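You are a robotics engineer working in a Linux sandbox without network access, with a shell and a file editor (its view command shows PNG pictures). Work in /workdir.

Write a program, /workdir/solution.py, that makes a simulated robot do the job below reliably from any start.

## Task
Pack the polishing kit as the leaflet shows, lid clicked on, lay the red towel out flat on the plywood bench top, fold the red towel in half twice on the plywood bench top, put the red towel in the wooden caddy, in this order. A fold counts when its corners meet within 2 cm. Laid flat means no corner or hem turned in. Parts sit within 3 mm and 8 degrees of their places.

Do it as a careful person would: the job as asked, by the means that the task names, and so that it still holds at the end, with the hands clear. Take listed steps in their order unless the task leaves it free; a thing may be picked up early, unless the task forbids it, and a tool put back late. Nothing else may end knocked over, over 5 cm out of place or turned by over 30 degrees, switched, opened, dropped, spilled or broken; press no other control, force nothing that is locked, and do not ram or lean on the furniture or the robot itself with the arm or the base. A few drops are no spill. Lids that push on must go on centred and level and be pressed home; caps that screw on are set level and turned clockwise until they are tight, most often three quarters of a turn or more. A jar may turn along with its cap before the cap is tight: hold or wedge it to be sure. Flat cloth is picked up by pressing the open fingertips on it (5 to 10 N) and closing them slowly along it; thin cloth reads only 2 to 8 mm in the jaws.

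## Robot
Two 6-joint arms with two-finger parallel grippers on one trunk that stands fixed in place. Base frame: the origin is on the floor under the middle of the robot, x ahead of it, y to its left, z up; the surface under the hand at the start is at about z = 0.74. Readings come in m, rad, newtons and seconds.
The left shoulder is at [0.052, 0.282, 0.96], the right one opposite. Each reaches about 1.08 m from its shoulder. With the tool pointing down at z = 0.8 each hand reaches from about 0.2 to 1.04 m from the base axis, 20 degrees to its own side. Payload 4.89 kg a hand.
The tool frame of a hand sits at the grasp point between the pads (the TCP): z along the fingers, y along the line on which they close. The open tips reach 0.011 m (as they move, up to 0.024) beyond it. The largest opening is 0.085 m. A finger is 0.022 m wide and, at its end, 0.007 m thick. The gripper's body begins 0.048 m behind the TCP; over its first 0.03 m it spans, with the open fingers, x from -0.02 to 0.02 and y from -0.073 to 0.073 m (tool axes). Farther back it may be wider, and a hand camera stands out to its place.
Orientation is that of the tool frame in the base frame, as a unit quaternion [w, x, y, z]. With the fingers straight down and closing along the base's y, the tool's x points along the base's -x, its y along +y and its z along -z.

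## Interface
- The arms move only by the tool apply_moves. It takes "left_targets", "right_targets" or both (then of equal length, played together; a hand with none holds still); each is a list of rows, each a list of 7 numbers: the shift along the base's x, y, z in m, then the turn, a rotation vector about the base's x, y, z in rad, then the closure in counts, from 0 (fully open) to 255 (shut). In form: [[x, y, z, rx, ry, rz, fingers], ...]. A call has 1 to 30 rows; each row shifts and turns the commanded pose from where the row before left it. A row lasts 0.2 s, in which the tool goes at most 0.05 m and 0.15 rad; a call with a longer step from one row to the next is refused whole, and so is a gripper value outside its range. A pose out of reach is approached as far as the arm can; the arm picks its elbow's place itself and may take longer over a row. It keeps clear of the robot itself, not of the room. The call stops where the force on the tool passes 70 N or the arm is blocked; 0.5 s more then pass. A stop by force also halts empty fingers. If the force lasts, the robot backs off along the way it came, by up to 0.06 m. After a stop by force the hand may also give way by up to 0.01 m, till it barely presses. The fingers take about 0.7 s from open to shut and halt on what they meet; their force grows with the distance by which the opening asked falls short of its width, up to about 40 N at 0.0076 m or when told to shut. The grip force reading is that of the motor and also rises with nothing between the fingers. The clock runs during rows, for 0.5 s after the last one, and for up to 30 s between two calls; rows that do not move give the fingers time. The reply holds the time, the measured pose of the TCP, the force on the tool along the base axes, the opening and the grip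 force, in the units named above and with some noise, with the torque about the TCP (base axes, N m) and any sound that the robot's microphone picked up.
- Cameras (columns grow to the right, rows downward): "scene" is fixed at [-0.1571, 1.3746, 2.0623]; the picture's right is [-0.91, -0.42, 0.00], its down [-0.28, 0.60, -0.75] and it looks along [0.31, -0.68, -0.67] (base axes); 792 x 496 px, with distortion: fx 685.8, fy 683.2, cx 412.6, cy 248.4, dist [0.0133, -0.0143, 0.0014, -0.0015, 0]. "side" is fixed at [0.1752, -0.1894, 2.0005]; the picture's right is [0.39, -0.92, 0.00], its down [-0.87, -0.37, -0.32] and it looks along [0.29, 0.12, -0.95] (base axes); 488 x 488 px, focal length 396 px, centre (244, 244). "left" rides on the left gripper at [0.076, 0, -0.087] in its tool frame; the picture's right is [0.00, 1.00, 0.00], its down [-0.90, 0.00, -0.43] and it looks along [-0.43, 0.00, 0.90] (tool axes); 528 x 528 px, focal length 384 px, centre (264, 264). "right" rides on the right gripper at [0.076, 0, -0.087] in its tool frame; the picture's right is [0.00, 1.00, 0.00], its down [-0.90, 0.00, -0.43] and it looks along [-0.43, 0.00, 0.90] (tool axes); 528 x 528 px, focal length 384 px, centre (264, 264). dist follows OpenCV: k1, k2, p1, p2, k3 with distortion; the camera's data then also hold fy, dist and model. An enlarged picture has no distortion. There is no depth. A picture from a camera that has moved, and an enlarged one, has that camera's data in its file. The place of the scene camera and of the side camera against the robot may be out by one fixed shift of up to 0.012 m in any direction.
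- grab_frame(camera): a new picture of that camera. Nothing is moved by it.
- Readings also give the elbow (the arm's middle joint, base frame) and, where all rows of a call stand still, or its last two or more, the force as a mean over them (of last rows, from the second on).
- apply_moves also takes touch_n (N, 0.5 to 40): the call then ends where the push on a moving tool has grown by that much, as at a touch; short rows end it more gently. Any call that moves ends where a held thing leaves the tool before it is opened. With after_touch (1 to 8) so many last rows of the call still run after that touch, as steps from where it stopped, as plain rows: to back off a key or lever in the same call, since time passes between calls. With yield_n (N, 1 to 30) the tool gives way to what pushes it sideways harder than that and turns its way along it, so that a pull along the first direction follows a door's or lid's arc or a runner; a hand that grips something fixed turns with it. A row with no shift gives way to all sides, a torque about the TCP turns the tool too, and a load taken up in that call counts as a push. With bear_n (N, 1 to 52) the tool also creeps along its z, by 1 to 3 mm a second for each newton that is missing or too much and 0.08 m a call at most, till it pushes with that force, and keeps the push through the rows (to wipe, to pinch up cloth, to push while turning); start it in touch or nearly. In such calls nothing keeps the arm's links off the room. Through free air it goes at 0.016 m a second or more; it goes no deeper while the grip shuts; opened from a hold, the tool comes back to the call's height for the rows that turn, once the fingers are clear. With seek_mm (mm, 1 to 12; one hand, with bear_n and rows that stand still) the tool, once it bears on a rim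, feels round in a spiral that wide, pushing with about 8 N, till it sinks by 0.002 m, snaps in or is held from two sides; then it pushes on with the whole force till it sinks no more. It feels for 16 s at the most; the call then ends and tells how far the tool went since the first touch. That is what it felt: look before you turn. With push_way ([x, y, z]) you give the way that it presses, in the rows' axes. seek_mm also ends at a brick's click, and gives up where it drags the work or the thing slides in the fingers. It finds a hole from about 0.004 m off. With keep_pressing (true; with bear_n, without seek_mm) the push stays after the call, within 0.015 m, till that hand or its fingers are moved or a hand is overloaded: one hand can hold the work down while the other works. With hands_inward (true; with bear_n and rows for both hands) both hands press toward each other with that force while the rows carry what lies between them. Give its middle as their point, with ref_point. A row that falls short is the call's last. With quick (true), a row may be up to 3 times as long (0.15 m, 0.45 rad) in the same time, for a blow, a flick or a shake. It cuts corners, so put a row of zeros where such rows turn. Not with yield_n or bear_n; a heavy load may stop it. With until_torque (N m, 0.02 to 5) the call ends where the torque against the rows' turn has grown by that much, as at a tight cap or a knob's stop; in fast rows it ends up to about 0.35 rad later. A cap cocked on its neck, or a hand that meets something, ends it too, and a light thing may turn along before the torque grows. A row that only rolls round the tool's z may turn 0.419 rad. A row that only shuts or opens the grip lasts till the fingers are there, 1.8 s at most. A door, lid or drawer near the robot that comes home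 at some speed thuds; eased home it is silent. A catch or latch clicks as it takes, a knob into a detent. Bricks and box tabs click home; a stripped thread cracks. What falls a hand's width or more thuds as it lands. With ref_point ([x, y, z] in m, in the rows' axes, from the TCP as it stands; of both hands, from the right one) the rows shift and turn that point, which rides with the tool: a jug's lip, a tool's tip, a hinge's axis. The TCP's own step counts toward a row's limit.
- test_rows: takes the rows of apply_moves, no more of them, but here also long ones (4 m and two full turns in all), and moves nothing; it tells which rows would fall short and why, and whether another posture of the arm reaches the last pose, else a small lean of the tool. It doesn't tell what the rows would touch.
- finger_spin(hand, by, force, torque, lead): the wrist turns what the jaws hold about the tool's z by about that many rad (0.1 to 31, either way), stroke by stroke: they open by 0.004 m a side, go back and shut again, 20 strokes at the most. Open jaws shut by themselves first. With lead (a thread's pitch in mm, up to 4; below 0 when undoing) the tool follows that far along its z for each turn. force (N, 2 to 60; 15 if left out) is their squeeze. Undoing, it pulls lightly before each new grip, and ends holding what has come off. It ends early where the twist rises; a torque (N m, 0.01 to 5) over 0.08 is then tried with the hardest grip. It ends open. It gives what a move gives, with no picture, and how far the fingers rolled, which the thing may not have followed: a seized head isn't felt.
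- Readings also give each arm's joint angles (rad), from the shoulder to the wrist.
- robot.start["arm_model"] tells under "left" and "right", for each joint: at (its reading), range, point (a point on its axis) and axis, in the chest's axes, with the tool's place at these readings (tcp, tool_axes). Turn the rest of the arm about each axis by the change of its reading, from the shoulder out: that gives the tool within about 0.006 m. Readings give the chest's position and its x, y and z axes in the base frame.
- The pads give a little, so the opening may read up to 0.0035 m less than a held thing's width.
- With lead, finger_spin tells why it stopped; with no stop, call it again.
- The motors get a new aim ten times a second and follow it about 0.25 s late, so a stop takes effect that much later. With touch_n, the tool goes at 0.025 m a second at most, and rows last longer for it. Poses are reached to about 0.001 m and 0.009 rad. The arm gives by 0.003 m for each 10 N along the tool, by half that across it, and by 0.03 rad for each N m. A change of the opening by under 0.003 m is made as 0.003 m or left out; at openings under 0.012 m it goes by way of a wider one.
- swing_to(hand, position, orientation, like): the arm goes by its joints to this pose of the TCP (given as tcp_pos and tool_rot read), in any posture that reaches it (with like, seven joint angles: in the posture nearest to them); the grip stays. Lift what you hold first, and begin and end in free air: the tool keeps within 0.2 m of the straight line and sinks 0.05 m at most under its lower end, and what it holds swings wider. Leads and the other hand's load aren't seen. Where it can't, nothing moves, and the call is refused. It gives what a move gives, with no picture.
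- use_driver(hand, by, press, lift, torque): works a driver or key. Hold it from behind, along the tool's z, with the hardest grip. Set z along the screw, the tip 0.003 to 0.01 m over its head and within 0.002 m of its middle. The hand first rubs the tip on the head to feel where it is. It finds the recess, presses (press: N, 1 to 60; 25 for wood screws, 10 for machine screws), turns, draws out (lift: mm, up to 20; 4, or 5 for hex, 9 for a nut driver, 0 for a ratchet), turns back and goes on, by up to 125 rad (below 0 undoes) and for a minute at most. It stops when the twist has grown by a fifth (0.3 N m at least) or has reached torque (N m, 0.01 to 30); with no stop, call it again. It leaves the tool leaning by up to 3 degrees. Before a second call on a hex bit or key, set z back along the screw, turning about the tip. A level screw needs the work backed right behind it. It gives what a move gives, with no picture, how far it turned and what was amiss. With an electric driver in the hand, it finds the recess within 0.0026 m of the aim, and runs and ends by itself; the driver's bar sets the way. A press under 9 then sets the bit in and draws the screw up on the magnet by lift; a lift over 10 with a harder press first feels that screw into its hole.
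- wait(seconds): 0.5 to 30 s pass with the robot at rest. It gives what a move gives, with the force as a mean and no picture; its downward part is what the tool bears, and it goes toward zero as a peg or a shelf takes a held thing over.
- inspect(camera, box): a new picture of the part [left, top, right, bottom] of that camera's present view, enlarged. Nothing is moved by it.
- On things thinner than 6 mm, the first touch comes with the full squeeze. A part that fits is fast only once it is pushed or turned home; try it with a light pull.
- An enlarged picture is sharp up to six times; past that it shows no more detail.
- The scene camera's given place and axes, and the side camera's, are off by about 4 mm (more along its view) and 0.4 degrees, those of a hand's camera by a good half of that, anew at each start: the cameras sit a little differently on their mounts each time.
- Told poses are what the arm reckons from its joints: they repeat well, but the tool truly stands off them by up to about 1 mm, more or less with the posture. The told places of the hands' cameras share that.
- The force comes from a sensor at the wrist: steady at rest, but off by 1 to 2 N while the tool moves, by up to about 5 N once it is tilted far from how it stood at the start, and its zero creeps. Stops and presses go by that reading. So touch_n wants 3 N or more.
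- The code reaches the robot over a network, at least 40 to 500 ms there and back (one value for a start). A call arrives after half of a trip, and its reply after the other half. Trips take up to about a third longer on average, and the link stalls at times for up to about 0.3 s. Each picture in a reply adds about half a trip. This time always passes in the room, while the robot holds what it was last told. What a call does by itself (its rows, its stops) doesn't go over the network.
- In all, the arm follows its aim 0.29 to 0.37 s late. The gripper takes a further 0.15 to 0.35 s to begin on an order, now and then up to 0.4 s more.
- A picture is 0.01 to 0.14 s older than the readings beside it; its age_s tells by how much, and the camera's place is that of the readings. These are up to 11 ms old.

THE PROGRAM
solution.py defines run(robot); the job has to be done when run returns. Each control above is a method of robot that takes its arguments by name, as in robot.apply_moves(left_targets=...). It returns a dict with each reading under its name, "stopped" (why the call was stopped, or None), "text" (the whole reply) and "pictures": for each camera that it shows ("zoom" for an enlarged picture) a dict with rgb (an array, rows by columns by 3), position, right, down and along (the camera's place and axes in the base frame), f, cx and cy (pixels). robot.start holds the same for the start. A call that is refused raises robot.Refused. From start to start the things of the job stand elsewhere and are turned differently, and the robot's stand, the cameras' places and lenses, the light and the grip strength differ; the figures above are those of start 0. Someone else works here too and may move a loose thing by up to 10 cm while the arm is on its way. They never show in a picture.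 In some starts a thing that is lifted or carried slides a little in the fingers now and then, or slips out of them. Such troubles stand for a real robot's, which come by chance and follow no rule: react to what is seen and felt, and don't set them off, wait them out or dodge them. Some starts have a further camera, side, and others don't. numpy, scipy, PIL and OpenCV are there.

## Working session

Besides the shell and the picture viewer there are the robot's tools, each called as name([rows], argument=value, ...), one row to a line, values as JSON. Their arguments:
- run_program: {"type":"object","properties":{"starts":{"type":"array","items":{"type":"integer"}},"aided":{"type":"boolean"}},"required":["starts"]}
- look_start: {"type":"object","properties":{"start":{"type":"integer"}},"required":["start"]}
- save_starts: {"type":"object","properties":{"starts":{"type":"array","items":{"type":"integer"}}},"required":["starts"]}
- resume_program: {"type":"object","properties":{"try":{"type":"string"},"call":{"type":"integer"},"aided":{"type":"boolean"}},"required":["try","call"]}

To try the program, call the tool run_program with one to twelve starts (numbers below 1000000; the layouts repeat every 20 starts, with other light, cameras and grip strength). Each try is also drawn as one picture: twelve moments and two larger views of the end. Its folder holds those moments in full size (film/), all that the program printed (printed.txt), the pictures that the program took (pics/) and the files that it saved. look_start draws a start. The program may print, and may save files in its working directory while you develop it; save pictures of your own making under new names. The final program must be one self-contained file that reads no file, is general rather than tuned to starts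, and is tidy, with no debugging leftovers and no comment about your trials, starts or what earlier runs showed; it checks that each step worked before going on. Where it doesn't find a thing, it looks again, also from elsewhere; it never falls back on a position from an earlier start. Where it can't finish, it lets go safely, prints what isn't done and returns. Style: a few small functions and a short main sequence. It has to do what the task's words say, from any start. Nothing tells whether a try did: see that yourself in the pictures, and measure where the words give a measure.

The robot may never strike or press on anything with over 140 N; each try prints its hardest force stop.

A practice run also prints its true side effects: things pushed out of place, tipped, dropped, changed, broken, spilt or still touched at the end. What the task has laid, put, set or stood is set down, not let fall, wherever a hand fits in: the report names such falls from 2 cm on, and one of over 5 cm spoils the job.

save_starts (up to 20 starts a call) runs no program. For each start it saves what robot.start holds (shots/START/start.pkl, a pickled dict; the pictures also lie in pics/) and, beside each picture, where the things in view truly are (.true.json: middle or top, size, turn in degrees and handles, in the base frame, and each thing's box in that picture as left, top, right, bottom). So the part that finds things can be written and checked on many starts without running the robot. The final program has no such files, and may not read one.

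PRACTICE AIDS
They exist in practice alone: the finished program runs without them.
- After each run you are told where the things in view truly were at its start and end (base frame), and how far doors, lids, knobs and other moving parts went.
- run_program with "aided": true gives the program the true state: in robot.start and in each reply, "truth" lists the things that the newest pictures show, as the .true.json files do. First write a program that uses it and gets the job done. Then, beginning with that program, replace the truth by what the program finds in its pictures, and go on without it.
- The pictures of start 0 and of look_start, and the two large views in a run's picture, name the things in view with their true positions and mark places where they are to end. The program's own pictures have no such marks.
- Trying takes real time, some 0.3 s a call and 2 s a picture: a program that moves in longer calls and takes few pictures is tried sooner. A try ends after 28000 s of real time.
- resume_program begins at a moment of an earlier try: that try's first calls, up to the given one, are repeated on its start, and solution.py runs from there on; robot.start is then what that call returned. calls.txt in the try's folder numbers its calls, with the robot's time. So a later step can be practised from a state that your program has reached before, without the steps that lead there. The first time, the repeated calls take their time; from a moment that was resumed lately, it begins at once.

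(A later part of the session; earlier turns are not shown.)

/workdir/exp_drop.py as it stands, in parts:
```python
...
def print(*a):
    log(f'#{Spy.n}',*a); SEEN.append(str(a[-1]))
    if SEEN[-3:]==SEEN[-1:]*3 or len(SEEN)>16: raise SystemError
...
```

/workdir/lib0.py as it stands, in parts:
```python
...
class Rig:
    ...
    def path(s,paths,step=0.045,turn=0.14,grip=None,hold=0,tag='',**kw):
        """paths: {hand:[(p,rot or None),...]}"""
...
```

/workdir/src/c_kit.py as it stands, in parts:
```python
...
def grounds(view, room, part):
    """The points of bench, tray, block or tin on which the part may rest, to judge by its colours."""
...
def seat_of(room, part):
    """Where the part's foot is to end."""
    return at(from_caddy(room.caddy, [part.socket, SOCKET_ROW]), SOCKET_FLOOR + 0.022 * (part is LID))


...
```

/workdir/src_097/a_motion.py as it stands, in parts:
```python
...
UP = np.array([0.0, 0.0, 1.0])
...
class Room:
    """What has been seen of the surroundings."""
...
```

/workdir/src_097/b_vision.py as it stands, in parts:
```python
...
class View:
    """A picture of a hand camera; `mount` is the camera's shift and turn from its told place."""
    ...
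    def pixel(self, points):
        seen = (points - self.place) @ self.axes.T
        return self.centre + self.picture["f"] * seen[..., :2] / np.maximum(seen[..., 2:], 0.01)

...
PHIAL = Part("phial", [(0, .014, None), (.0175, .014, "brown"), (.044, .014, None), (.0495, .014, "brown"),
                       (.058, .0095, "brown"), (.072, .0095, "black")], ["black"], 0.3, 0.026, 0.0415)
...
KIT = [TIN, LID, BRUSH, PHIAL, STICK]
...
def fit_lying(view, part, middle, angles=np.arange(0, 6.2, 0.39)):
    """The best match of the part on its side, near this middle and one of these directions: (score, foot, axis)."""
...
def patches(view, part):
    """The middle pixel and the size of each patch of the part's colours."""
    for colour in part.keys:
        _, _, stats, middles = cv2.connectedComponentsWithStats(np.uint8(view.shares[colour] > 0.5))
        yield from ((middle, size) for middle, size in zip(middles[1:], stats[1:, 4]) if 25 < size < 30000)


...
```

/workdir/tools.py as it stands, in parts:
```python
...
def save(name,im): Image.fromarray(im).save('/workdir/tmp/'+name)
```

run_program(starts=[141,143,144,145,149,152,158,159,155,146,153,140], aided=true)

```text
start 141: the program ran to its end; ended at 576 s after 294 calls; force stops 0; side effects: none; picture: runs/099_start141/film.png
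truly, at the start (base frame, m): wooden caddy middle [0.749, -0.358, 0.755], turned -2.0 degrees; wax tin middle [0.777, -0.127, 0.755], turned -88.0 degrees; round waxing brush middle [0.739, -0.043, 0.776], turned 24.0 degrees; phial of polish middle [0.56, -0.261, 0.776], turned -47.0 degrees; carnauba stick middle [0.521, -0.15, 0.765], turned 50.0 degrees; tin lid middle [0.668, -0.132, 0.745], turned -139.0 degrees; red towel middle [0.634, 0.195, 0.744], its own corners [[0.594, 0.166, 0.742], [0.493, 0.013, 0.741], [0.634, 0.237, 0.742], [0.787, 0.369, 0.741]], 68% lying open; plywood bench top top [0.79, -0.035, 0.74], turned -90.0 degrees; wooden caddy top [0.748, -0.395, 0.745], turned -2.0 degrees
truly, at the end (base frame, m): wooden caddy middle [0.699, -0.414, 0.755], turned -1.0 degrees; wax tin middle [0.624, -0.301, 0.767], turned 10.0 degrees; round waxing brush middle [0.687, -0.302, 0.788], turned 33.0 degrees; phial of polish middle [0.742, -0.302, 0.788], turned 40.0 degrees; carnauba stick middle [0.79, -0.303, 0.777], turned -66.0 degrees; tin lid middle [0.624, -0.301, 0.779], turned -94.0 degrees; red towel middle [0.634, 0.195, 0.744], its own corners [[0.594, 0.166, 0.742], [0.493, 0.013, 0.741], [0.634, 0.237, 0.742], [0.787, 0.369, 0.741]], 68% lying open; plywood bench top top [0.79, -0.035, 0.74], turned -90.0 degrees; wooden caddy top [0.699, -0.451, 0.745], turned -1.0 degrees; leaflet middle [1.002, -0.188, 0.873], turned -87.0 degrees
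OK []

start 143: the program ran to its end; ended at 593 s after 311 calls; force stops 0; side effects: none; picture: runs/099_start143/film.png
truly, at the start (base frame, m): wooden caddy middle [0.713, -0.334, 0.755], turned 12.0 degrees; wax tin middle [0.852, -0.062, 0.755], turned -25.0 degrees; round waxing brush middle [0.646, -0.088, 0.776], turned -176.0 degrees; phial of polish middle [0.817, 0.087, 0.776], turned -41.0 degrees; carnauba stick middle [0.542, -0.001, 0.765], turned 26.0 degrees; tin lid middle [0.728, -0.029, 0.745], turned 57.0 degrees; red towel middle [0.667, 0.217, 0.744], its own corners [[0.629, 0.185, 0.742], [0.538, 0.026, 0.741], [0.664, 0.259, 0.742], [0.808, 0.4, 0.741]], 68% lying open; plywood bench top top [0.84, 0.015, 0.74], turned -90.0 degrees; wooden caddy top [0.72, -0.37, 0.745], turned 12.0 degrees
truly, at the end (base frame, m): wooden caddy middle [0.712, -0.333, 0.755], turned 12.0 degrees; wax tin middle [0.614, -0.24, 0.767], turned 21.0 degrees; round waxing brush middle [0.675, -0.226, 0.788], turned -141.0 degrees; phial of polish middle [0.728, -0.215, 0.788], turned -160.0 degrees; carnauba stick middle [0.775, -0.205, 0.777], turned 60.0 degrees; tin lid middle [0.614, -0.24, 0.779], turned -31.0 degrees; red towel middle [0.667, 0.217, 0.744], its own corners [[0.629, 0.185, 0.742], [0.538, 0.026, 0.741], [0.664, 0.259, 0.742], [0.808, 0.4, 0.741]], 68% lying open; plywood bench top top [0.84, 0.015, 0.74], turned -90.0 degrees; wooden caddy top [0.72, -0.369, 0.745], turned 12.0 degrees; leaflet middle [1.055, -0.151, 0.873], turned -94.0 degrees
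OK []

start 144: the program ran to its end; ended at 615 s after 310 calls; force stops 0; side effects: none; picture: runs/099_start144/film.png
truly, at the start (base frame, m): wooden caddy middle [0.716, -0.373, 0.755], turned -19.0 degrees; wax tin middle [0.83, 0.025, 0.755], turned 1.0 degrees; round waxing brush middle [0.836, -0.128, 0.776], turned 125.0 degrees; phial of polish middle [0.553, -0.058, 0.776], turned 73.0 degrees; carnauba stick middle [0.531, -0.13, 0.765], turned -7.0 degrees; tin lid middle [0.749, -0.127, 0.745], turned -69.0 degrees; red towel middle [0.682, 0.221, 0.744], its own corners [[0.639, 0.197, 0.742], [0.52, 0.057, 0.741], [0.687, 0.262, 0.742], [0.854, 0.375, 0.741]], 68% lying open; plywood bench top top [0.84, 0.015, 0.74], turned -90.0 degrees; wooden caddy top [0.704, -0.408, 0.745], turned -19.0 degrees
truly, at the end (base frame, m): wooden caddy middle [0.716, -0.373, 0.755], turned -19.0 degrees; wax tin middle [0.68, -0.241, 0.767], turned -13.0 degrees; round waxing brush middle [0.739, -0.262, 0.788], turned 159.0 degrees; phial of polish middle [0.791, -0.28, 0.788], turned 66.0 degrees; carnauba stick middle [0.837, -0.295, 0.777], turned 0.0 degrees; tin lid middle [0.68, -0.241, 0.779], turned -23.0 degrees; red towel middle [0.682, 0.221, 0.744], its own corners [[0.639, 0.197, 0.742], [0.52, 0.057, 0.741], [0.687, 0.262, 0.742], [0.854, 0.375, 0.741]], 68% lying open; plywood bench top top [0.84, 0.015, 0.74], turned -90.0 degrees; wooden caddy top [0.704, -0.408, 0.745], turned -19.0 degrees; leaflet middle [1.053, -0.139, 0.873], turned -89.0 degrees
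OK ['the tin lid does not go in']

start 145: the program ran to its end; ended at 892 s after 390 calls; force stops 0; side effects: none; picture: runs/099_start145/film.png
truly, at the start (base frame, m): wooden caddy middle [0.76, -0.482, 0.755], turned 88.0 degrees; wax tin middle [0.897, -0.293, 0.755], turned 105.0 degrees; round waxing brush middle [0.717, -0.243, 0.776], turned -179.0 degrees; phial of polish middle [0.826, -0.1, 0.776], turned -154.0 degrees; carnauba stick middle [0.705, -0.17, 0.765], turned -142.0 degrees; tin lid middle [0.851, -0.202, 0.745], turned -47.0 degrees; red towel middle [0.768, 0.096, 0.744], its own corners [[0.722, 0.077, 0.742], [0.589, -0.05, 0.741], [0.777, 0.136, 0.742], [0.955, 0.231, 0.741]], 68% lying open; plywood bench top top [0.89, -0.135, 0.74], turned -90.0 degrees; wooden caddy top [0.797, -0.483, 0.745], turned 88.0 degrees
truly, at the end (base frame, m): wooden caddy middle [0.802, -0.462, 0.755], turned 91.0 degrees; wax tin middle [0.692, -0.541, 0.767], turned 20.0 degrees; round waxing brush middle [0.69, -0.478, 0.788], turned 99.0 degrees; phial of polish middle [0.689, -0.424, 0.788], turned -176.0 degrees; carnauba stick middle [0.688, -0.375, 0.777], turned 90.0 degrees; tin lid middle [0.692, -0.541, 0.779], turned 80.0 degrees; red towel middle [0.768, 0.096, 0.744], its own corners [[0.722, 0.077, 0.742], [0.589, -0.05, 0.741], [0.777, 0.136, 0.742], [0.955, 0.231, 0.741]], 68% lying open; plywood bench top top [0.89, -0.135, 0.74], turned -90.0 degrees; wooden caddy top [0.839, -0.462, 0.745], turned 91.0 degrees; leaflet middle [1.088, -0.279, 0.873], turned -89.0 degrees
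OK ['the tin lid is not where it was', 'the phial is not where it was']

start 149: the program ran to its end; ended at 730 s after 327 calls; force stops 0; side effects: none; picture: runs/099_start149/film.png
truly, at the start (base frame, m): wooden caddy middle [0.824, -0.503, 0.755], turned 8.0 degrees; wax tin middle [0.898, -0.139, 0.755], turned 18.0 degrees; round waxing brush middle [0.986, -0.274, 0.776], turned -80.0 degrees; phial of polish middle [0.831, -0.218, 0.776], turned -137.0 degrees; carnauba stick middle [0.74, -0.26, 0.765], turned 18.0 degrees; tin lid middle [0.795, -0.093, 0.745], turned -3.0 degrees; red towel middle [0.753, 0.137, 0.744], its own corners [[0.709, 0.117, 0.742], [0.581, -0.015, 0.741], [0.761, 0.179, 0.742], [0.935, 0.28, 0.741]], 68% lying open; plywood bench top top [0.89, -0.085, 0.74], turned -90.0 degrees; wooden caddy top [0.829, -0.54, 0.745], turned 8.0 degrees
truly, at the end (base frame, m): wooden caddy middle [0.829, -0.501, 0.755], turned 5.0 degrees; wax tin middle [0.744, -0.396, 0.767], turned -17.0 degrees; round waxing brush middle [0.806, -0.39, 0.788], turned 99.0 degrees; phial of polish middle [0.854, -0.404, 0.78], turned -178.0 degrees; carnauba stick middle [0.74, -0.26, 0.765], turned 18.0 degrees; tin lid middle [0.744, -0.396, 0.779], turned -6.0 degrees; red towel middle [0.753, 0.137, 0.744], its own corners [[0.709, 0.117, 0.742], [0.581, -0.015, 0.741], [0.761, 0.179, 0.742], [0.935, 0.28, 0.741]], 68% lying open; plywood bench top top [0.89, -0.085, 0.74], turned -90.0 degrees; wooden caddy top [0.832, -0.538, 0.745], turned 5.0 degrees; leaflet middle [1.124, -0.261, 0.873], turned -91.0 degrees
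FAILED 327 []

start 152: the program ran to its end; ended at 780 s after 346 calls; force stops 0; side effects: none; picture: runs/099_start152/film.png
truly, at the start (base frame, m): wooden caddy middle [0.763, -0.422, 0.755], turned -11.0 degrees; wax tin middle [0.854, -0.156, 0.755], turned 84.0 degrees; round waxing brush middle [0.613, -0.146, 0.776], turned -63.0 degrees; phial of polish middle [0.722, -0.199, 0.776], turned -74.0 degrees; carnauba stick middle [0.787, -0.038, 0.765], turned 78.0 degrees; tin lid middle [0.703, -0.065, 0.745], turned -180.0 degrees; red towel middle [0.733, 0.164, 0.744], its own corners [[0.695, 0.132, 0.742], [0.604, -0.027, 0.741], [0.731, 0.206, 0.742], [0.874, 0.347, 0.741]], 68% lying open; plywood bench top top [0.84, -0.035, 0.74], turned -90.0 degrees; wooden caddy top [0.756, -0.458, 0.745], turned -11.0 degrees
truly, at the end (base frame, m): wooden caddy middle [0.763, -0.421, 0.755], turned -11.0 degrees; wax tin middle [0.709, -0.297, 0.767], turned 50.0 degrees; round waxing brush middle [0.771, -0.308, 0.788], turned 178.0 degrees; phial of polish middle [0.825, -0.32, 0.788], turned -101.0 degrees; carnauba stick middle [0.872, -0.329, 0.777], turned 29.0 degrees; tin lid middle [0.709, -0.297, 0.779], turned 64.0 degrees; red towel middle [0.733, 0.164, 0.744], its own corners [[0.695, 0.132, 0.742], [0.604, -0.027, 0.741], [0.731, 0.206, 0.742], [0.874, 0.347, 0.741]], 68% lying open; plywood bench top top [0.84, -0.035, 0.74], turned -90.0 degrees; wooden caddy top [0.755, -0.458, 0.745], turned -11.0 degrees; leaflet middle [1.06, -0.202, 0.873], turned -86.0 degrees
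OK ['the tin lid does not go in']

start 158: the program ran to its end; ended at 787 s after 378 calls; force stops 0; side effects: none; picture: runs/099_start158/film.png
truly, at the start (base frame, m): wooden caddy middle [0.805, -0.442, 0.755], turned 3.0 degrees; wax tin middle [0.924, -0.166, 0.755], turned 14.0 degrees; round waxing brush middle [0.576, 0.003, 0.777], turned 155.0 degrees; phial of polish middle [0.798, -0.087, 0.776], turned -38.0 degrees; carnauba stick middle [0.703, -0.176, 0.765], turned 173.0 degrees; tin lid middle [0.823, -0.211, 0.745], turned -101.0 degrees; red towel middle [0.753, 0.157, 0.744], its own corners [[0.71, 0.135, 0.742], [0.585, -0.003, 0.741], [0.759, 0.199, 0.742], [0.929, 0.307, 0.741]], 67% lying open; plywood bench top top [0.89, -0.085, 0.74], turned -90.0 degrees; wooden caddy top [0.808, -0.479, 0.745], turned 3.0 degrees; leaflet middle [1.079, -0.296, 0.873], turned -87.0 degrees
truly, at the end (base frame, m): wooden caddy middle [0.806, -0.44, 0.755], turned 3.0 degrees; wax tin middle [0.723, -0.333, 0.767], turned -28.0 degrees; round waxing brush middle [0.785, -0.329, 0.788], turned 126.0 degrees; phial of polish middle [0.84, -0.326, 0.788], turned 103.0 degrees; carnauba stick middle [0.888, -0.323, 0.777], turned -159.0 degrees; tin lid middle [0.723, -0.333, 0.779], turned -7.0 degrees; red towel middle [0.753, 0.157, 0.744], its own corners [[0.71, 0.135, 0.742], [0.585, -0.002, 0.741], [0.759, 0.199, 0.742], [0.929, 0.307, 0.741]], 67% lying open; plywood bench top top [0.89, -0.085, 0.74], turned -90.0 degrees; wooden caddy top [0.808, -0.477, 0.745], turned 3.0 degrees; leaflet middle [1.079, -0.296, 0.873], turned -87.0 degrees
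OK ['the way down to the wax tin is blocked', 'the way down to the wax tin is blocked']

start 159: the program ran to its end; ended at 587 s after 290 calls; force stops 0; side effects: none; picture: runs/099_start159/film.png
truly, at the start (base frame, m): wooden caddy middle [0.667, -0.376, 0.755], turned 23.0 degrees; wax tin middle [0.714, 0.014, 0.755], turned -94.0 degrees; round waxing brush middle [0.522, -0.03, 0.776], turned -92.0 degrees; phial of polish middle [0.481, -0.14, 0.776], turned 170.0 degrees; carnauba stick middle [0.776, -0.118, 0.765], turned -22.0 degrees; tin lid middle [0.812, -0.054, 0.745], turned 85.0 degrees; red towel middle [0.653, 0.263, 0.744], its own corners [[0.607, 0.245, 0.742], [0.471, 0.121, 0.741], [0.663, 0.303, 0.742], [0.843, 0.394, 0.741]], 68% lying open; plywood bench top top [0.79, 0.015, 0.74], turned -90.0 degrees; wooden caddy top [0.681, -0.41, 0.745], turned 23.0 degrees; leaflet middle [1.001, -0.209, 0.873], turned -96.0 degrees
truly, at the end (base frame, m): wooden caddy middle [0.667, -0.376, 0.755], turned 23.0 degrees; wax tin middle [0.554, -0.302, 0.767], turned -106.0 degrees; round waxing brush middle [0.611, -0.277, 0.788], turned -80.0 degrees; phial of polish middle [0.662, -0.257, 0.788], turned 62.0 degrees; carnauba stick middle [0.706, -0.238, 0.777], turned 115.0 degrees; tin lid middle [0.554, -0.302, 0.78], turned 144.0 degrees; red towel middle [0.653, 0.263, 0.744], its own corners [[0.607, 0.245, 0.742], [0.471, 0.121, 0.741], [0.663, 0.303, 0.742], [0.843, 0.394, 0.741]], 68% lying open; plywood bench top top [0.79, 0.015, 0.74], turned -90.0 degrees; wooden caddy top [0.682, -0.41, 0.745], turned 23.0 degrees; leaflet middle [1.001, -0.209, 0.873], turned -96.0 degrees
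OK ['the wax tin is not where it was']

start 155: the program ran to its end; ended at 658 s after 314 calls; force stops 0; side effects: none; picture: runs/099_start155/film.png
truly, at the start (base frame, m): wooden caddy middle [0.723, -0.358, 0.755], turned -103.0 degrees; wax tin middle [0.846, -0.157, 0.755], turned 164.0 degrees; round waxing brush middle [0.76, -0.032, 0.776], turned 125.0 degrees; phial of polish middle [0.642, -0.089, 0.776], turned 41.0 degrees; carnauba stick middle [0.584, -0.157, 0.765], turned 52.0 degrees; tin lid middle [0.749, -0.114, 0.745], turned -14.0 degrees; red towel middle [0.735, 0.186, 0.744], its own corners [[0.7, 0.151, 0.742], [0.624, -0.017, 0.741], [0.728, 0.227, 0.742], [0.857, 0.381, 0.741]], 68% lying open; plywood bench top top [0.84, -0.035, 0.74], turned -90.0 degrees; wooden caddy top [0.687, -0.35, 0.745], turned -103.0 degrees
truly, at the end (base frame, m): wooden caddy middle [0.722, -0.358, 0.755], turned -103.0 degrees; wax tin middle [0.849, -0.308, 0.767], turned -154.0 degrees; round waxing brush middle [0.835, -0.369, 0.788], turned 164.0 degrees; phial of polish middle [0.822, -0.423, 0.788], turned 179.0 degrees; carnauba stick middle [0.812, -0.469, 0.777], turned -84.0 degrees; tin lid middle [0.849, -0.308, 0.779], turned -129.0 degrees; red towel middle [0.735, 0.186, 0.744], its own corners [[0.7, 0.151, 0.742], [0.624, -0.017, 0.741], [0.728, 0.227, 0.742], [0.857, 0.381, 0.741]], 68% lying open; plywood bench top top [0.84, -0.035, 0.74], turned -90.0 degrees; wooden caddy top [0.686, -0.35, 0.745], turned -103.0 degrees; leaflet middle [1.059, -0.222, 0.873], turned -86.0 degrees
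OK []

start 146: the program ran to its end; ended at 1014 s after 429 calls; force stops 0; side effects: none; picture: runs/099_start146/film.png
truly, at the start (base frame, m): wooden caddy middle [0.752, -0.423, 0.755], turned 88.0 degrees; wax tin middle [0.884, -0.217, 0.755], turned -97.0 degrees; round waxing brush middle [0.691, -0.214, 0.776], turned 116.0 degrees; phial of polish middle [0.752, -0.241, 0.776], turned -125.0 degrees; carnauba stick middle [0.701, -0.108, 0.765], turned 82.0 degrees; tin lid middle [0.851, -0.098, 0.745], turned 179.0 degrees; red towel middle [0.776, 0.107, 0.744], its own corners [[0.745, 0.07, 0.742], [0.684, -0.102, 0.745], [0.766, 0.148, 0.742], [0.882, 0.313, 0.741]], 68% lying open; plywood bench top top [0.89, -0.085, 0.74], turned -90.0 degrees; wooden caddy top [0.789, -0.424, 0.745], turned 88.0 degrees
truly, at the end (base frame, m): wooden caddy middle [0.751, -0.422, 0.755], turned 87.0 degrees; wax tin middle [0.637, -0.494, 0.771], turned -178.0 degrees; round waxing brush middle [0.639, -0.43, 0.788], turned -44.0 degrees; phial of polish middle [0.729, -0.501, 0.759], turned 89.0 degrees; carnauba stick middle [0.701, -0.108, 0.765], turned 82.0 degrees; tin lid middle [0.639, -0.494, 0.783], turned -122.0 degrees; red towel middle [0.776, 0.107, 0.744], its own corners [[0.745, 0.07, 0.742], [0.684, -0.102, 0.745], [0.766, 0.148, 0.742], [0.882, 0.313, 0.741]], 68% lying open; plywood bench top top [0.89, -0.085, 0.74], turned -90.0 degrees; wooden caddy top [0.788, -0.424, 0.745], turned 87.0 degrees; leaflet middle [1.057, -0.285, 0.873], turned -95.0 degrees
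FAILED 429 []

start 153: the program ran to its end; ended at 346 s after 181 calls; force stops 0; side effects: none; picture: runs/099_start153/film.png
truly, at the start (base frame, m): wooden caddy middle [0.678, -0.313, 0.755], turned -90.0 degrees; wax tin middle [0.824, -0.116, 0.755], turned -46.0 degrees; round waxing brush middle [0.561, -0.14, 0.776], turned -112.0 degrees; phial of polish middle [0.627, -0.086, 0.776], turned 107.0 degrees; carnauba stick middle [0.667, -0.155, 0.765], turned 68.0 degrees; tin lid middle [0.721, -0.086, 0.745], turned 87.0 degrees; red towel middle [0.69, 0.194, 0.744], its own corners [[0.659, 0.155, 0.742], [0.603, -0.019, 0.741], [0.678, 0.234, 0.742], [0.789, 0.402, 0.741]], 68% lying open; plywood bench top top [0.84, -0.035, 0.74], turned -90.0 degrees; wooden caddy top [0.641, -0.313, 0.745], turned -90.0 degrees
truly, at the end (base frame, m): wooden caddy middle [0.678, -0.313, 0.755], turned -90.0 degrees; wax tin middle [0.789, -0.235, 0.767], turned -152.0 degrees; round waxing brush middle [0.561, -0.14, 0.776], turned -112.0 degrees; phial of polish middle [0.627, -0.086, 0.776], turned 107.0 degrees; carnauba stick middle [0.667, -0.155, 0.765], turned 68.0 degrees; tin lid middle [0.734, -0.067, 0.745], turned 20.0 degrees; red towel middle [0.69, 0.194, 0.744], its own corners [[0.659, 0.155, 0.742], [0.603, -0.019, 0.741], [0.678, 0.234, 0.742], [0.789, 0.402, 0.741]], 68% lying open; plywood bench top top [0.84, -0.035, 0.74], turned -90.0 degrees; wooden caddy top [0.641, -0.313, 0.745], turned -90.0 degrees; leaflet middle [0.997, -0.235, 0.873], turned -97.0 degrees
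FAILED 181 ['the tin lid does not go in', 'the tin lid is not where it was', 'the tin lid is not where it was', 'the tin lid is not where it was']

start 140: the program ran to its end; ended at 608 s after 300 calls; force stops 0; side effects: none; picture: runs/099_start140/film.png
truly, at the start (base frame, m): wooden caddy middle [0.595, -0.324, 0.755], turned -96.0 degrees; wax tin middle [0.707, -0.134, 0.755], turned -45.0 degrees; round waxing brush middle [0.563, -0.15, 0.776], turned -95.0 degrees; phial of polish middle [0.395, -0.145, 0.776], turned -18.0 degrees; carnauba stick middle [0.437, -0.082, 0.765], turned 133.0 degrees; tin lid middle [0.604, -0.01, 0.745], turned 83.0 degrees; red towel middle [0.523, 0.196, 0.744], its own corners [[0.484, 0.167, 0.742], [0.386, 0.011, 0.741], [0.522, 0.238, 0.742], [0.672, 0.373, 0.741]], 68% lying open; plywood bench top top [0.69, 0.015, 0.74], turned -90.0 degrees; wooden caddy top [0.559, -0.32, 0.745], turned -96.0 degrees
truly, at the end (base frame, m): wooden caddy middle [0.595, -0.323, 0.755], turned -96.0 degrees; wax tin middle [0.715, -0.259, 0.767], turned 153.0 degrees; round waxing brush middle [0.708, -0.322, 0.788], turned -35.0 degrees; phial of polish middle [0.702, -0.376, 0.788], turned -104.0 degrees; carnauba stick middle [0.697, -0.424, 0.777], turned 120.0 degrees; tin lid middle [0.715, -0.259, 0.779], turned -74.0 degrees; red towel middle [0.523, 0.196, 0.744], its own corners [[0.484, 0.167, 0.742], [0.386, 0.011, 0.741], [0.522, 0.238, 0.742], [0.672, 0.373, 0.741]], 68% lying open; plywood bench top top [0.69, 0.015, 0.74], turned -90.0 degrees; wooden caddy top [0.559, -0.319, 0.745], turned -96.0 degrees; leaflet middle [0.907, -0.102, 0.873], turned -88.0 degrees
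OK []
```

```bash
cd /workdir; for s in 149 146 153; do echo == $s; grep -v " track " runs/099_start$s/log.txt | cut -c1-150 | tail -32; done; grep " track " runs/099_start153/log.txt | tail -6
```

```text
== 149
#155 DROP brush 16 18
#155 Trying again: the brush slipped out
#159 stand brush [ 0.8  -0.35  0.79] [ 0.1 -1.   0. ] -0.006 0.005
#175 aside [-0.1 -0.2  3.7] [ 0.67 -0.19  0.77  1.4  -0.    0.  ]
#179 stand brush [ 0.66 -0.22  0.76] [0.14 0.99 0.  ] 0.010 0.020
#192 aside [ 0.5 -0.5  3.1] [ 0.71 -0.16  0.79 -1.6   1.07  0.  ]
#229 DROP phial 12 14
#229 Trying again: the phial slipped out
#233 stand phial [ 0.84 -0.37  0.78] [ 0.1 -1.   0. ] -0.022 -0.007
#233 pull phial [ 0.85 -0.4   0.78] [1.  0.1 0. ] [ 0.88 -0.4   0.79  0.1  -0.    0.  ]
#241 stand phial [ 0.84 -0.37  0.78] [ 0.1 -1.   0. ] -0.022 -0.006
#241 pull phial [ 0.85 -0.4   0.78] [1.  0.1 0. ] [ 0.88 -0.4   0.79  0.1  -0.    0.  ]
#249 stand phial [ 0.84 -0.37  0.78] [ 0.1 -1.   0. ] -0.022 -0.006
#249 pull phial [ 0.85 -0.4   0.78] [1.  0.1 0. ] [ 0.88 -0.4   0.79  0.1  -0.    0.  ]
#257 stand phial [ 0.85 -0.37  0.76] [ 0.1 -1.   0. ] -0.027 -0.020
#257 pull phial [ 0.86 -0.41  0.76] [1.  0.1 0. ] [ 0.88 -0.41  0.77  0.1  -0.    0.  ]
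#265 stand phial [ 0.85 -0.37  0.78] [ 0.1 -1.   0. ] -0.021 -0.007
#265 pull phial [ 0.85 -0.4   0.78] [1.  0.1 0. ] [ 0.88 -0.4   0.79  0.1  -0.    0.  ]
#273 stand phial [ 0.85 -0.37  0.78] [ 0.06 -1.    0.  ] -0.021 -0.008
#273 pull phial [ 0.85 -0.4   0.78] [1.   0.06 0.  ] [ 0.88 -0.4   0.79  0.06 -0.    0.  ]
#281 stand phial [ 0.85 -0.37  0.78] [ 0.06 -1.    0.  ] -0.021 -0.008
#281 pull phial [ 0.85 -0.4   0.78] [1.   0.06 0.  ] [ 0.88 -0.4   0.79  0.06 -0.    0.  ]
#289 stand phial [ 0.86 -0.37  0.76] [ 0.06 -1.    0.  ] -0.026 -0.020
#289 pull phial [ 0.86 -0.41  0.76] [1.   0.06 0.  ] [ 0.89 -0.41  0.77  0.06 -0.    0.  ]
#297 stand phial [ 0.85 -0.37  0.78] [ 0.06 -1.    0.  ] -0.020 -0.008
#297 pull phial [ 0.85 -0.4   0.78] [1.   0.06 0.  ] [ 0.88 -0.4   0.79  0.06 -0.    0.  ]
#305 stand phial [ 0.85 -0.37  0.78] [ 0.06 -1.    0.  ] -0.020 -0.008
#305 pull phial [ 0.85 -0.4   0.78] [1.   0.06 0.  ] [ 0.88 -0.4   0.79  0.06 -0.    0.  ]
#313 stand phial [ 0.85 -0.37  0.78] [ 0.06 -1.    0.  ] -0.020 -0.008
#313 pull phial [ 0.85 -0.4   0.78] [1.   0.06 0.  ] [ 0.88 -0.4   0.79  0.06 -0.    0.  ]
#321 stand phial [ 0.86 -0.37  0.76] [ 0.06 -1.    0.  ] -0.025 -0.020
#321 pull phial [ 0.86 -0.41  0.76] [1.   0.06 0.  ] [ 0.89 -0.41  0.77  0.06 -0.    0.  ]
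== 146
#22 DROP wax tin 12 14
#22 Trying again: the wax tin slipped out
#41 DROP wax tin 17 18
#41 Trying again: the wax tin slipped out
#60 aside [-0.1 -0.1  4.2] [ 0.75 -0.17  0.78  1.2  -0.    0.  ]
#101 DROP tin lid 28 30
#101 Trying again: the tin lid slipped out
#120 DROP tin lid 4 6
#120 Trying again: the tin lid slipped out
#146 ! apply_moves None ['heard: snap']
#161 DROP brush 7 9
#161 Trying again: the brush slipped out
#183 down brush -0.003
#203 DROP phial 9 11
#203 Trying again: the phial slipped out
#215 pull phial [ 0.73 -0.51  0.76] [0.05 1.   0.  ] [ 0.73 -0.5   0.78 -1.62 -0.1   0.  ]
#231 pull phial [ 0.72 -0.51  0.76] [0.04 1.   0.  ] [ 0.72 -0.51  0.78  1.53 -0.    0.  ]
#247 pull phial [ 0.7  -0.51  0.76] [0.05 1.   0.  ] [ 0.7  -0.51  0.78 -1.62 -0.    0.  ]
#263 pull phial [ 0.7  -0.51  0.76] [0.04 1.   0.  ] [ 0.7  -0.51  0.78  1.53 -0.    0.  ]
#279 pull phial [ 0.7  -0.51  0.76] [0.04 1.   0.  ] [ 0.7  -0.51  0.78  1.53 -0.    0.  ]
#295 pull phial [ 0.7  -0.51  0.76] [0.04 1.   0.  ] [ 0.7  -0.51  0.78  1.53 -0.    0.  ]
#311 pull phial [ 0.7  -0.51  0.76] [0.04 1.   0.  ] [ 0.7  -0.51  0.78  1.53 -0.    0.  ]
#327 pull phial [ 0.7  -0.51  0.76] [0.04 1.   0.  ] [ 0.7  -0.51  0.78 -1.61 -0.    0.  ]
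#343 pull phial [ 0.7  -0.51  0.76] [0.05 1.   0.  ] [ 0.7  -0.51  0.78  1.52 -0.    0.  ]
#359 pull phial [ 0.7  -0.51  0.76] [0.05 1.   0.  ] [ 0.7  -0.51  0.78  1.52 -0.    0.  ]
#375 pull phial [ 0.7  -0.51  0.76] [0.04 1.   0.  ] [ 0.7  -0.51  0.78 -1.61 -0.    0.  ]
#391 pull phial [ 0.7  -0.51  0.76] [ 1.   -0.02  0.  ] [ 0.7  -0.51  0.78 -0.02 -0.    0.  ]
#407 pull phial [ 0.7  -0.5   0.76] [ 1.   -0.03  0.  ] [ 0.7  -0.5   0.78 -0.03 -0.    0.  ]
#423 pull phial [ 0.7  -0.5   0.76] [ 1.   -0.01  0.  ] [ 0.7  -0.5   0.78 -0.01 -0.    0.  ]
== 153
#22 DROP wax tin 2 4
#22 Trying again: the wax tin slipped out
#38 DROP wax tin 7 9
#38 Trying again: the wax tin slipped out
#81 DROP tin lid 13 14
#81 Trying again: the tin lid slipped out
#93 pull tin lid [ 0.78 -0.18  0.76] [-0.02  1.    0.  ] [ 0.78 -0.18  0.77  1.59 -0.    0.  ]
#113 DROP tin lid 12 14
#113 Trying again: the tin lid slipped out
#137 down tin lid 0.008
#138 seek tin lid [0.2 0.4 7.6]
#138 Trying again: the tin lid does not go in
#143 aside [ 0.3 -0.2  0.1] [ 0.74 -0.07  0.76  0.6  -0.    0.  ]
#156 Trying again: the tin lid is not where it was
#167 Trying again: the tin lid is not where it was
#181 Trying again: the tin lid is not where it was
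#162 track tin lid 0.829 [-0.8  1.4  0. ]
#164 track tin lid 0.841 [ 0.6 -0.6 -0. ]
#167 track tin lid 0.638 [ 6.9 -4.7  0. ]
#173 track tin lid 0.828 [-0.9  1.5  0. ]
#175 track tin lid 0.845 [-0.1 -0.3 -0. ]
#181 track tin lid 0.591 [ 8.9 -5.6  0. ]
```

```bash
cd /workdir; python - <<'E'
import glob,os
for s in (149,146,153):
    f=sorted(os.path.basename(x)[:-4] for x in glob.glob(f'/workdir/runs/099_start{s}/pics/*.png')); print(s,len(f),f[-12:])
E
grep -n "top \|down " runs/099_start146/log.txt; sed -n 1,40p runs/099_start146/log.txt | grep -n "track" | cut -c1-80 | tail -22
```

```text
149 75 ['275_right', '284_right', '293_right', '301_right', '310_right', '319_right', '327_right', '336_right', '344_right', '353_right', '361_right', '370_right']
146 128 ['441_right', '443_right', '452_right', '454_right', '456_right', '458_right', '460_right', '468_right', '470_right', '472_right', '475_right', '477_right']
153 56 ['182_right', '184_right', '186_right', '190_right', '194_right', '196_right', '198_right', '202_right', '206_right', '208_right', '211_right', '217_right']
40:#183 down brush -0.003
8:#38 track wax tin 0.884 [ 0.2 -0.5  0. ]
11:#47 track wax tin 0.871 [-1.8 -1.6 -0. ]
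12:#49 track wax tin 0.869 [-0.7  0.2  0. ]
13:#55 track wax tin 0.843 [-1.  -0.1 -0. ]
15:#68 track wax tin 0.869 [-1.2 -0.  -0. ]
16:#70 track wax tin 0.872 [0.3 0.1 0. ]
17:#73 track wax tin 0.874 [-0.6 -0.5 -0. ]
18:#92 track tin lid 0.884 [-0.9  1.5  0. ]
19:#94 track tin lid 0.883 [-0.   0.1 -0. ]
20:#97 track tin lid 0.842 [-0.8  0.6  0. ]
23:#109 track tin lid 0.913 [-1.1 -1.7 -0. ]
24:#111 track tin lid 0.919 [-0.2 -0.3  0. ]
25:#117 track tin lid 0.886 [-0.6 -0.2 -0. ]
28:#128 track tin lid 0.917 [-0.7 -0.5 -0. ]
29:#130 track tin lid 0.906 [-0.3  0.1  0. ]
30:#133 track tin lid 0.889 [-0.8  0.2 -0. ]
32:#153 track brush 0.691 [-0.8 -1.4  0. ]
33:#155 track brush 0.680 [0.  0.1 0. ]
34:#158 track brush 0.582 [ 0.1 -0.4  0. ]
37:#171 track brush 0.658 [-1.1  0.3  0. ]
38:#173 track brush 0.635 [ 0.  -0.2  0. ]
39:#176 track brush 0.508 [0.5 0.6 0. ]
```

```bash
cd /workdir; ls runs/099_start146/pics/*.png | xargs -n1 basename | sed -n 55,72p | tr '\n' ' '; python - <<'E'
import glob
from PIL import Image,ImageDraw
def P(s,n): return sorted(glob.glob(f'/workdir/runs/099_start{s}/pics/*.png'))[n]
items=[(P(149,-1),(130,60,400,330)),(P(146,-5),(100,60,430,390)),(P(146,-2),(100,60,430,390)),(P(153,-3),(0,0,528,528)),(P(153,-2),(0,0,528,528)),(P(153,-1),(0,0,528,528))]
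W=Image.new('RGB',(1200,800))
for i,(f,b) in enumerate(items):
    im=Image.open(f).convert('RGB').crop(b).resize((400,400),Image.LANCZOS); ImageDraw.Draw(im).text((3,3),f[-28:],fill=(0,255,255)); W.paste(im,(i%3*400,i//3*400))
W.save('/workdir/tmp/sheet.png')
E
```

```text
230_right.png 233_right.png 235_right.png 239_right.png 247_right.png 249_right.png 251_right.png 253_right.png 255_right.png 264_right.png 266_right.png 268_right.png 270_right.png 273_right.png 281_right.png 284_right.png 286_right.png 288_right.png 
```

View /workdir/tmp/sheet.png

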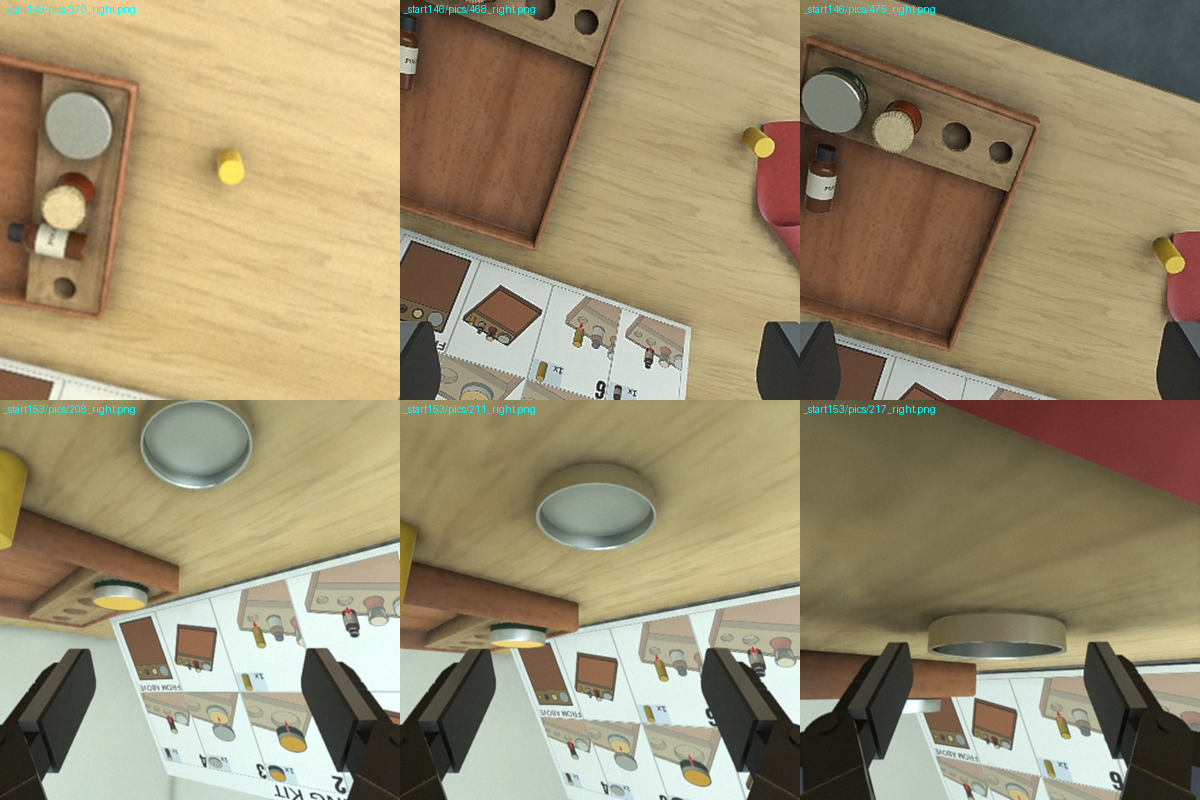

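```bash
cd /workdir; cat vis.py tools.py | head -60; cat > tmp/t6.py <<'E'
from vis import *
import glob,json
from PIL import Image
def load(f):
    j=json.load(open(f[:-4]+'.json')); p={k:np.array(v) if isinstance(v,list) else v for k,v in j.items()}; p['rgb']=np.array(Image.open(f).convert('RGB')); return View(p)
room=Room(front=0.54,wall=-0.68,leaflet=0.99,caddy=np.array([0.751,-0.422,np.radians(87)]))
room.places={p:(seat_of(room,p),UP) for p in KIT[:3]}
for n in (247,249,251,253,255,468,470,472,475,477):
    v=load(f'/workdir/runs/099_start146/pics/{n}_right.png')
    print(n,v.pixel(np.array([0.729,-0.501,0.759])).round(),[(p.round(),s) for p,s in patches(v,PHIAL) if s<3000][:5])
    for g in grounds(v,room,PHIAL):
        s,f,a=fit_lying(v,PHIAL,g+PHIAL.radius*UP); print('    ',g.round(3),round(s,2),f.round(3),a.round(2))
    s,f,a=fit_lying(v,PHIAL,np.array([0.729,-0.501,0.759])); print('   T',round(s,2),f.round(3),a.round(2))
E
./py tmp/t6.py 2>&1 | cut -c1-200
```

```text
import sys; sys.path.insert(0,'/workdir')
from tools import *
import glob as _g
for f in sorted(_g.glob('/workdir/src/[a-y]_*.py')): exec(compile(open(f).read(),f,'exec'))
np.set_printoptions(precision=4,suppress=True,linewidth=170)
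TN=dict(zip(['wax tin','tin lid','round waxing brush','phial of polish','carnauba stick'],KIT))
def logs(pat='011'):
    for r in sorted(_g.glob(f'/workdir/runs/{pat}*')):
        s=int(r.split('start')[1]); yield s,truth(s),pickle.load(open(r+'/log.pkl','rb'))
PAL=dict(wood=(200,170,110),pale=(255,255,200),tray=(150,80,40),towel=(255,0,120),yellow=(255,255,0),grey=(180,200,255),black=(0,0,0),red=(255,0,0),brown=(70,30,0),green=(0,160,0))
def classes(v): return sum(v.shares[k][...,None]*np.array(c) for k,c in PAL.items()).astype(np.uint8)
def load(f):
    if ':' in f:
        r,n=f.split(':'); f=sorted(_g.glob(f'/workdir/runs/{r.replace("_","_start")}/pics/{n}*.png'))[0]
    d=json.load(open(f[:-4]+'.json')); d={k:(np.array(v) if isinstance(v,list) else v) for k,v in d.items()}; d['rgb']=cv2.imread(f)[...,::-1].copy(); return d
import json
import json,pickle,numpy as np,cv2
def truth(s):
    T={}
    for c in ['scene','side','left','right']:
        try:
            for t in json.load(open(f'/workdir/shots/{s}/pics/000_{c}.true.json'))['things']:
                T[t['name']+('_top' if 'top' in t else '')]=t
        except FileNotFoundError: pass
    return T
def start(s): return pickle.load(open(f'/workdir/shots/{s}/start.pkl','rb'))
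import glob
from PIL import Image
def load(path):
    c=json.load(open(path[:-4]+'.json')); c={k:(np.array(v) if isinstance(v,list) else v) for k,v in c.items()}
    c['rgb']=np.array(Image.open(path).convert('RGB')); return c
def pics(run,pat=''): return sorted(glob.glob(f'/workdir/runs/{run}*/pics/*{pat}*.png'))
def project(c,p):
    d=np.asarray(p)-c['position']; z=d@c['along']
    return np.stack([c['cx']+c['f']*(d@c['right'])/z, c['cy']+c.get('fy',c['f'])*(d@c['down'])/z],-1)
def rect(c,o,ux,uy,nx,ny,res,z):
    X,Y=np.meshgrid((np.arange(nx)-nx/2)*res,(np.arange(ny)-ny/2)*res)
    P=np.asarray(o)[:2]+X[...,None]*ux+Y[...,None]*uy; P=np.dstack([P,np.full(X.shape,z)])
    uv=project(c,P).astype(np.float32)-0.5
    return cv2.remap(c['rgb'],uv[...,0],uv[...,1],cv2.INTER_LINEAR)
def save(name,im): Image.fromarray(im).save('/workdir/tmp/'+name)
247 [106. 125.] [(array([470.,  11.]), np.int32(2987)), (array([118.,  33.]), np.int32(67)), (array([111.,  73.]), np.int32(28)), (array([244.,  80.]), np.int32(53)), (array([ 99., 131.]), np.int32(16
     [ 0.622 -0.466  0.77 ] 0.15 [ 0.657 -0.452  0.784] [-0.63 -0.78  0.  ]
     [ 0.664 -0.482  0.745] 0.19 [ 0.685 -0.482  0.759] [-0.81 -0.59  0.  ]
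     [ 0.661 -0.473  0.77 ] 0.2 [ 0.682 -0.471  0.784] [-0.78 -0.63  0.  ]
     [ 0.645 -0.328  0.77 ] 0.1 [ 0.651 -0.316  0.784] [-0.16 -0.99  0.  ]
     [ 0.73  -0.499  0.745] 0.2 [ 0.68  -0.47   0.759] [ 0.82 -0.58  0.  ]
     [ 1.008 -0.367  0.74 ] 0.16 [ 1.017 -0.417  0.754] [0.31 0.95 0.  ]
   T 0.2 [ 0.68  -0.47   0.759] [ 0.82 -0.58  0.  ]
249 [-146.  134.] [(array([ 19., 345.]), np.int32(166)), (array([146., 365.]), np.int32(82)), (array([163., 361.]), np.int32(46)), (array([163., 408.]), np.int32(84)), (array([138., 516.]), np.int32(7
   T 0.0 [ 0.663 -0.52   0.759] [ 1.   -0.09  0.  ]
251 [  45. -195.] [(array([  9., 103.]), np.int32(79)), (array([ 30., 188.]), np.int32(280)), (array([109., 253.]), np.int32(80)), (array([ 89., 296.]), np.int32(132)), (array([153., 295.]), np.int32(
     [ 1.017 -0.319  0.74 ] 0.17 [ 0.971 -0.293  0.754] [ 0.01 -1.    0.  ]
     [ 1.016 -0.201  0.74 ] 0.16 [ 1.005 -0.178  0.754] [ 0.06 -1.    0.  ]
     [ 1.014 -0.1    0.74 ] 0.13 [ 0.973 -0.116  0.754] [1.   0.04 0.  ]
   T 0.0 [ 0.697 -0.526  0.759] [ 1.   -0.09  0.  ]
253 [136. 224.] [(array([151., 144.]), np.int32(43)), (array([273., 185.]), np.int32(26)), (array([  2., 230.]), np.int32(133)), (array([129., 229.]), np.int32(160)), (array([ 15., 297.]), np.int32(17
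     [ 0.609 -0.469  0.77 ] 0.18 [ 0.616 -0.527  0.784] [0.58 0.81 0.  ]
     [ 0.632 -0.333  0.77 ] 0.12 [ 0.635 -0.316  0.784] [ 0.05 -1.    0.  ]
     [ 0.723 -0.501  0.745] 0.14 [ 0.686 -0.46   0.759] [ 0.72 -0.7   0.  ]
     [ 0.857 -0.661  0.74 ] 0.1 [ 0.904 -0.716  0.754] [-0.04  1.    0.  ]
     [ 1.014 -0.439  0.74 ] 0.02 [ 1.013 -0.417  0.754] [-0.75 -0.66  0.  ]
   T 0.19 [ 0.783 -0.463  0.759] [-0.69 -0.72  0.  ]
255 [-537. -438.] [(array([291., 507.]), np.int32(126)), (array([306., 514.]), np.int32(60)), (array([262., 515.]), np.int32(31)), (array([201., 524.]), np.int32(451)), (array([264., 523.]), np.int32(
   T 0.0 [ 0.691 -0.511  0.759] [ 1.   -0.09  0.  ]
468 [101. 100.] [(array([89., 35.]), np.int32(29)), (array([122.,  49.]), np.int32(29)), (array([105.,  78.]), np.int32(200)), (array([251.,  78.]), np.int32(80)), (array([161., 314.]), np.int32(34))]
     [ 0.659 -0.511  0.745] 0.21 [ 0.69  -0.488  0.759] [-0.69 -0.72  0.  ]
     [ 0.657 -0.502  0.77 ] 0.18 [ 0.632 -0.497  0.784] [1.   0.09 0.  ]
     [ 0.663 -0.475  0.745] 0.19 [ 0.687 -0.476  0.759] [-0.69 -0.72  0.  ]
     [ 0.661 -0.467  0.77 ] 0.18 [ 0.685 -0.497  0.784] [-0.93  0.36  0.  ]
     [ 0.698 -0.49   0.745] 0.12 [ 0.721 -0.486  0.759] [-0.7  -0.72  0.  ]
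     [ 0.645 -0.328  0.77 ] 0.11 [ 0.641 -0.315  0.784] [ 0.05 -1.    0.  ]
   T 0.39 [ 0.766 -0.498  0.759] [-1.   -0.02  0.  ]
470 [-179.   63.] [(array([  4., 306.]), np.int32(26)), (array([ 58., 332.]), np.int32(90)), (array([201., 524.]), np.int32(462)), (array([327., 524.]), np.int32(466))]
   T 0.0 [ 0.671 -0.522  0.759] [ 1.   -0.09  0.  ]
472 [  94. -242.] [(array([ 9., 56.]), np.int32(85)), (array([ 26., 146.]), np.int32(237)), (array([ 92., 229.]), np.int32(82)), (array([526., 238.]), np.int32(39)), (array([ 65., 270.]), np.int32(146
     [ 1.006 -0.316  0.74 ] 0.15 [ 0.97  -0.294  0.754] [ 0.01 -1.    0.  ]
     [ 1.016 -0.2    0.74 ] 0.16 [ 1.003 -0.177  0.754] [ 0.1 -1.   0. ]
     [ 1.013 -0.099  0.74 ] 0.17 [ 1.04  -0.047  0.754] [ 0.1 -1.   0. ]
   T 0.0 [ 0.703 -0.524  0.759] [ 1.   -0.09  0.  ]
475 [117. 205.] [(array([120., 187.]), np.int32(183)), (array([263., 185.]), np.int32(40)), (array([177., 395.]), np.int32(35)), (array([180., 415.]), np.int32(29)), (array([188., 420.]), np.int32(27)
     [ 0.691 -0.492  0.745] 0.15 [ 0.682 -0.53   0.759] [0.67 0.74 0.  ]
     [ 0.681 -0.486  0.77 ] 0.17 [ 0.637 -0.528  0.784] [0.44 0.9  0.  ]
     [ 0.633 -0.334  0.77 ] 0.11 [ 0.639 -0.317  0.784] [-0.03 -1.    0.  ]
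     [ 1.016 -0.362  0.74 ] 0.15 [ 1.037 -0.412  0.754] [0.32 0.95 0.  ]
   T 0.43 [ 0.766 -0.498  0.759] [-1.   -0.02  0.  ]
477 [-533. -640.] [(array([257., 505.]), np.int32(59)), (array([205., 522.]), np.int32(688))]
   T 0.0 [ 0.695 -0.509  0.759] [ 1.   -0.09  0.  ]
```

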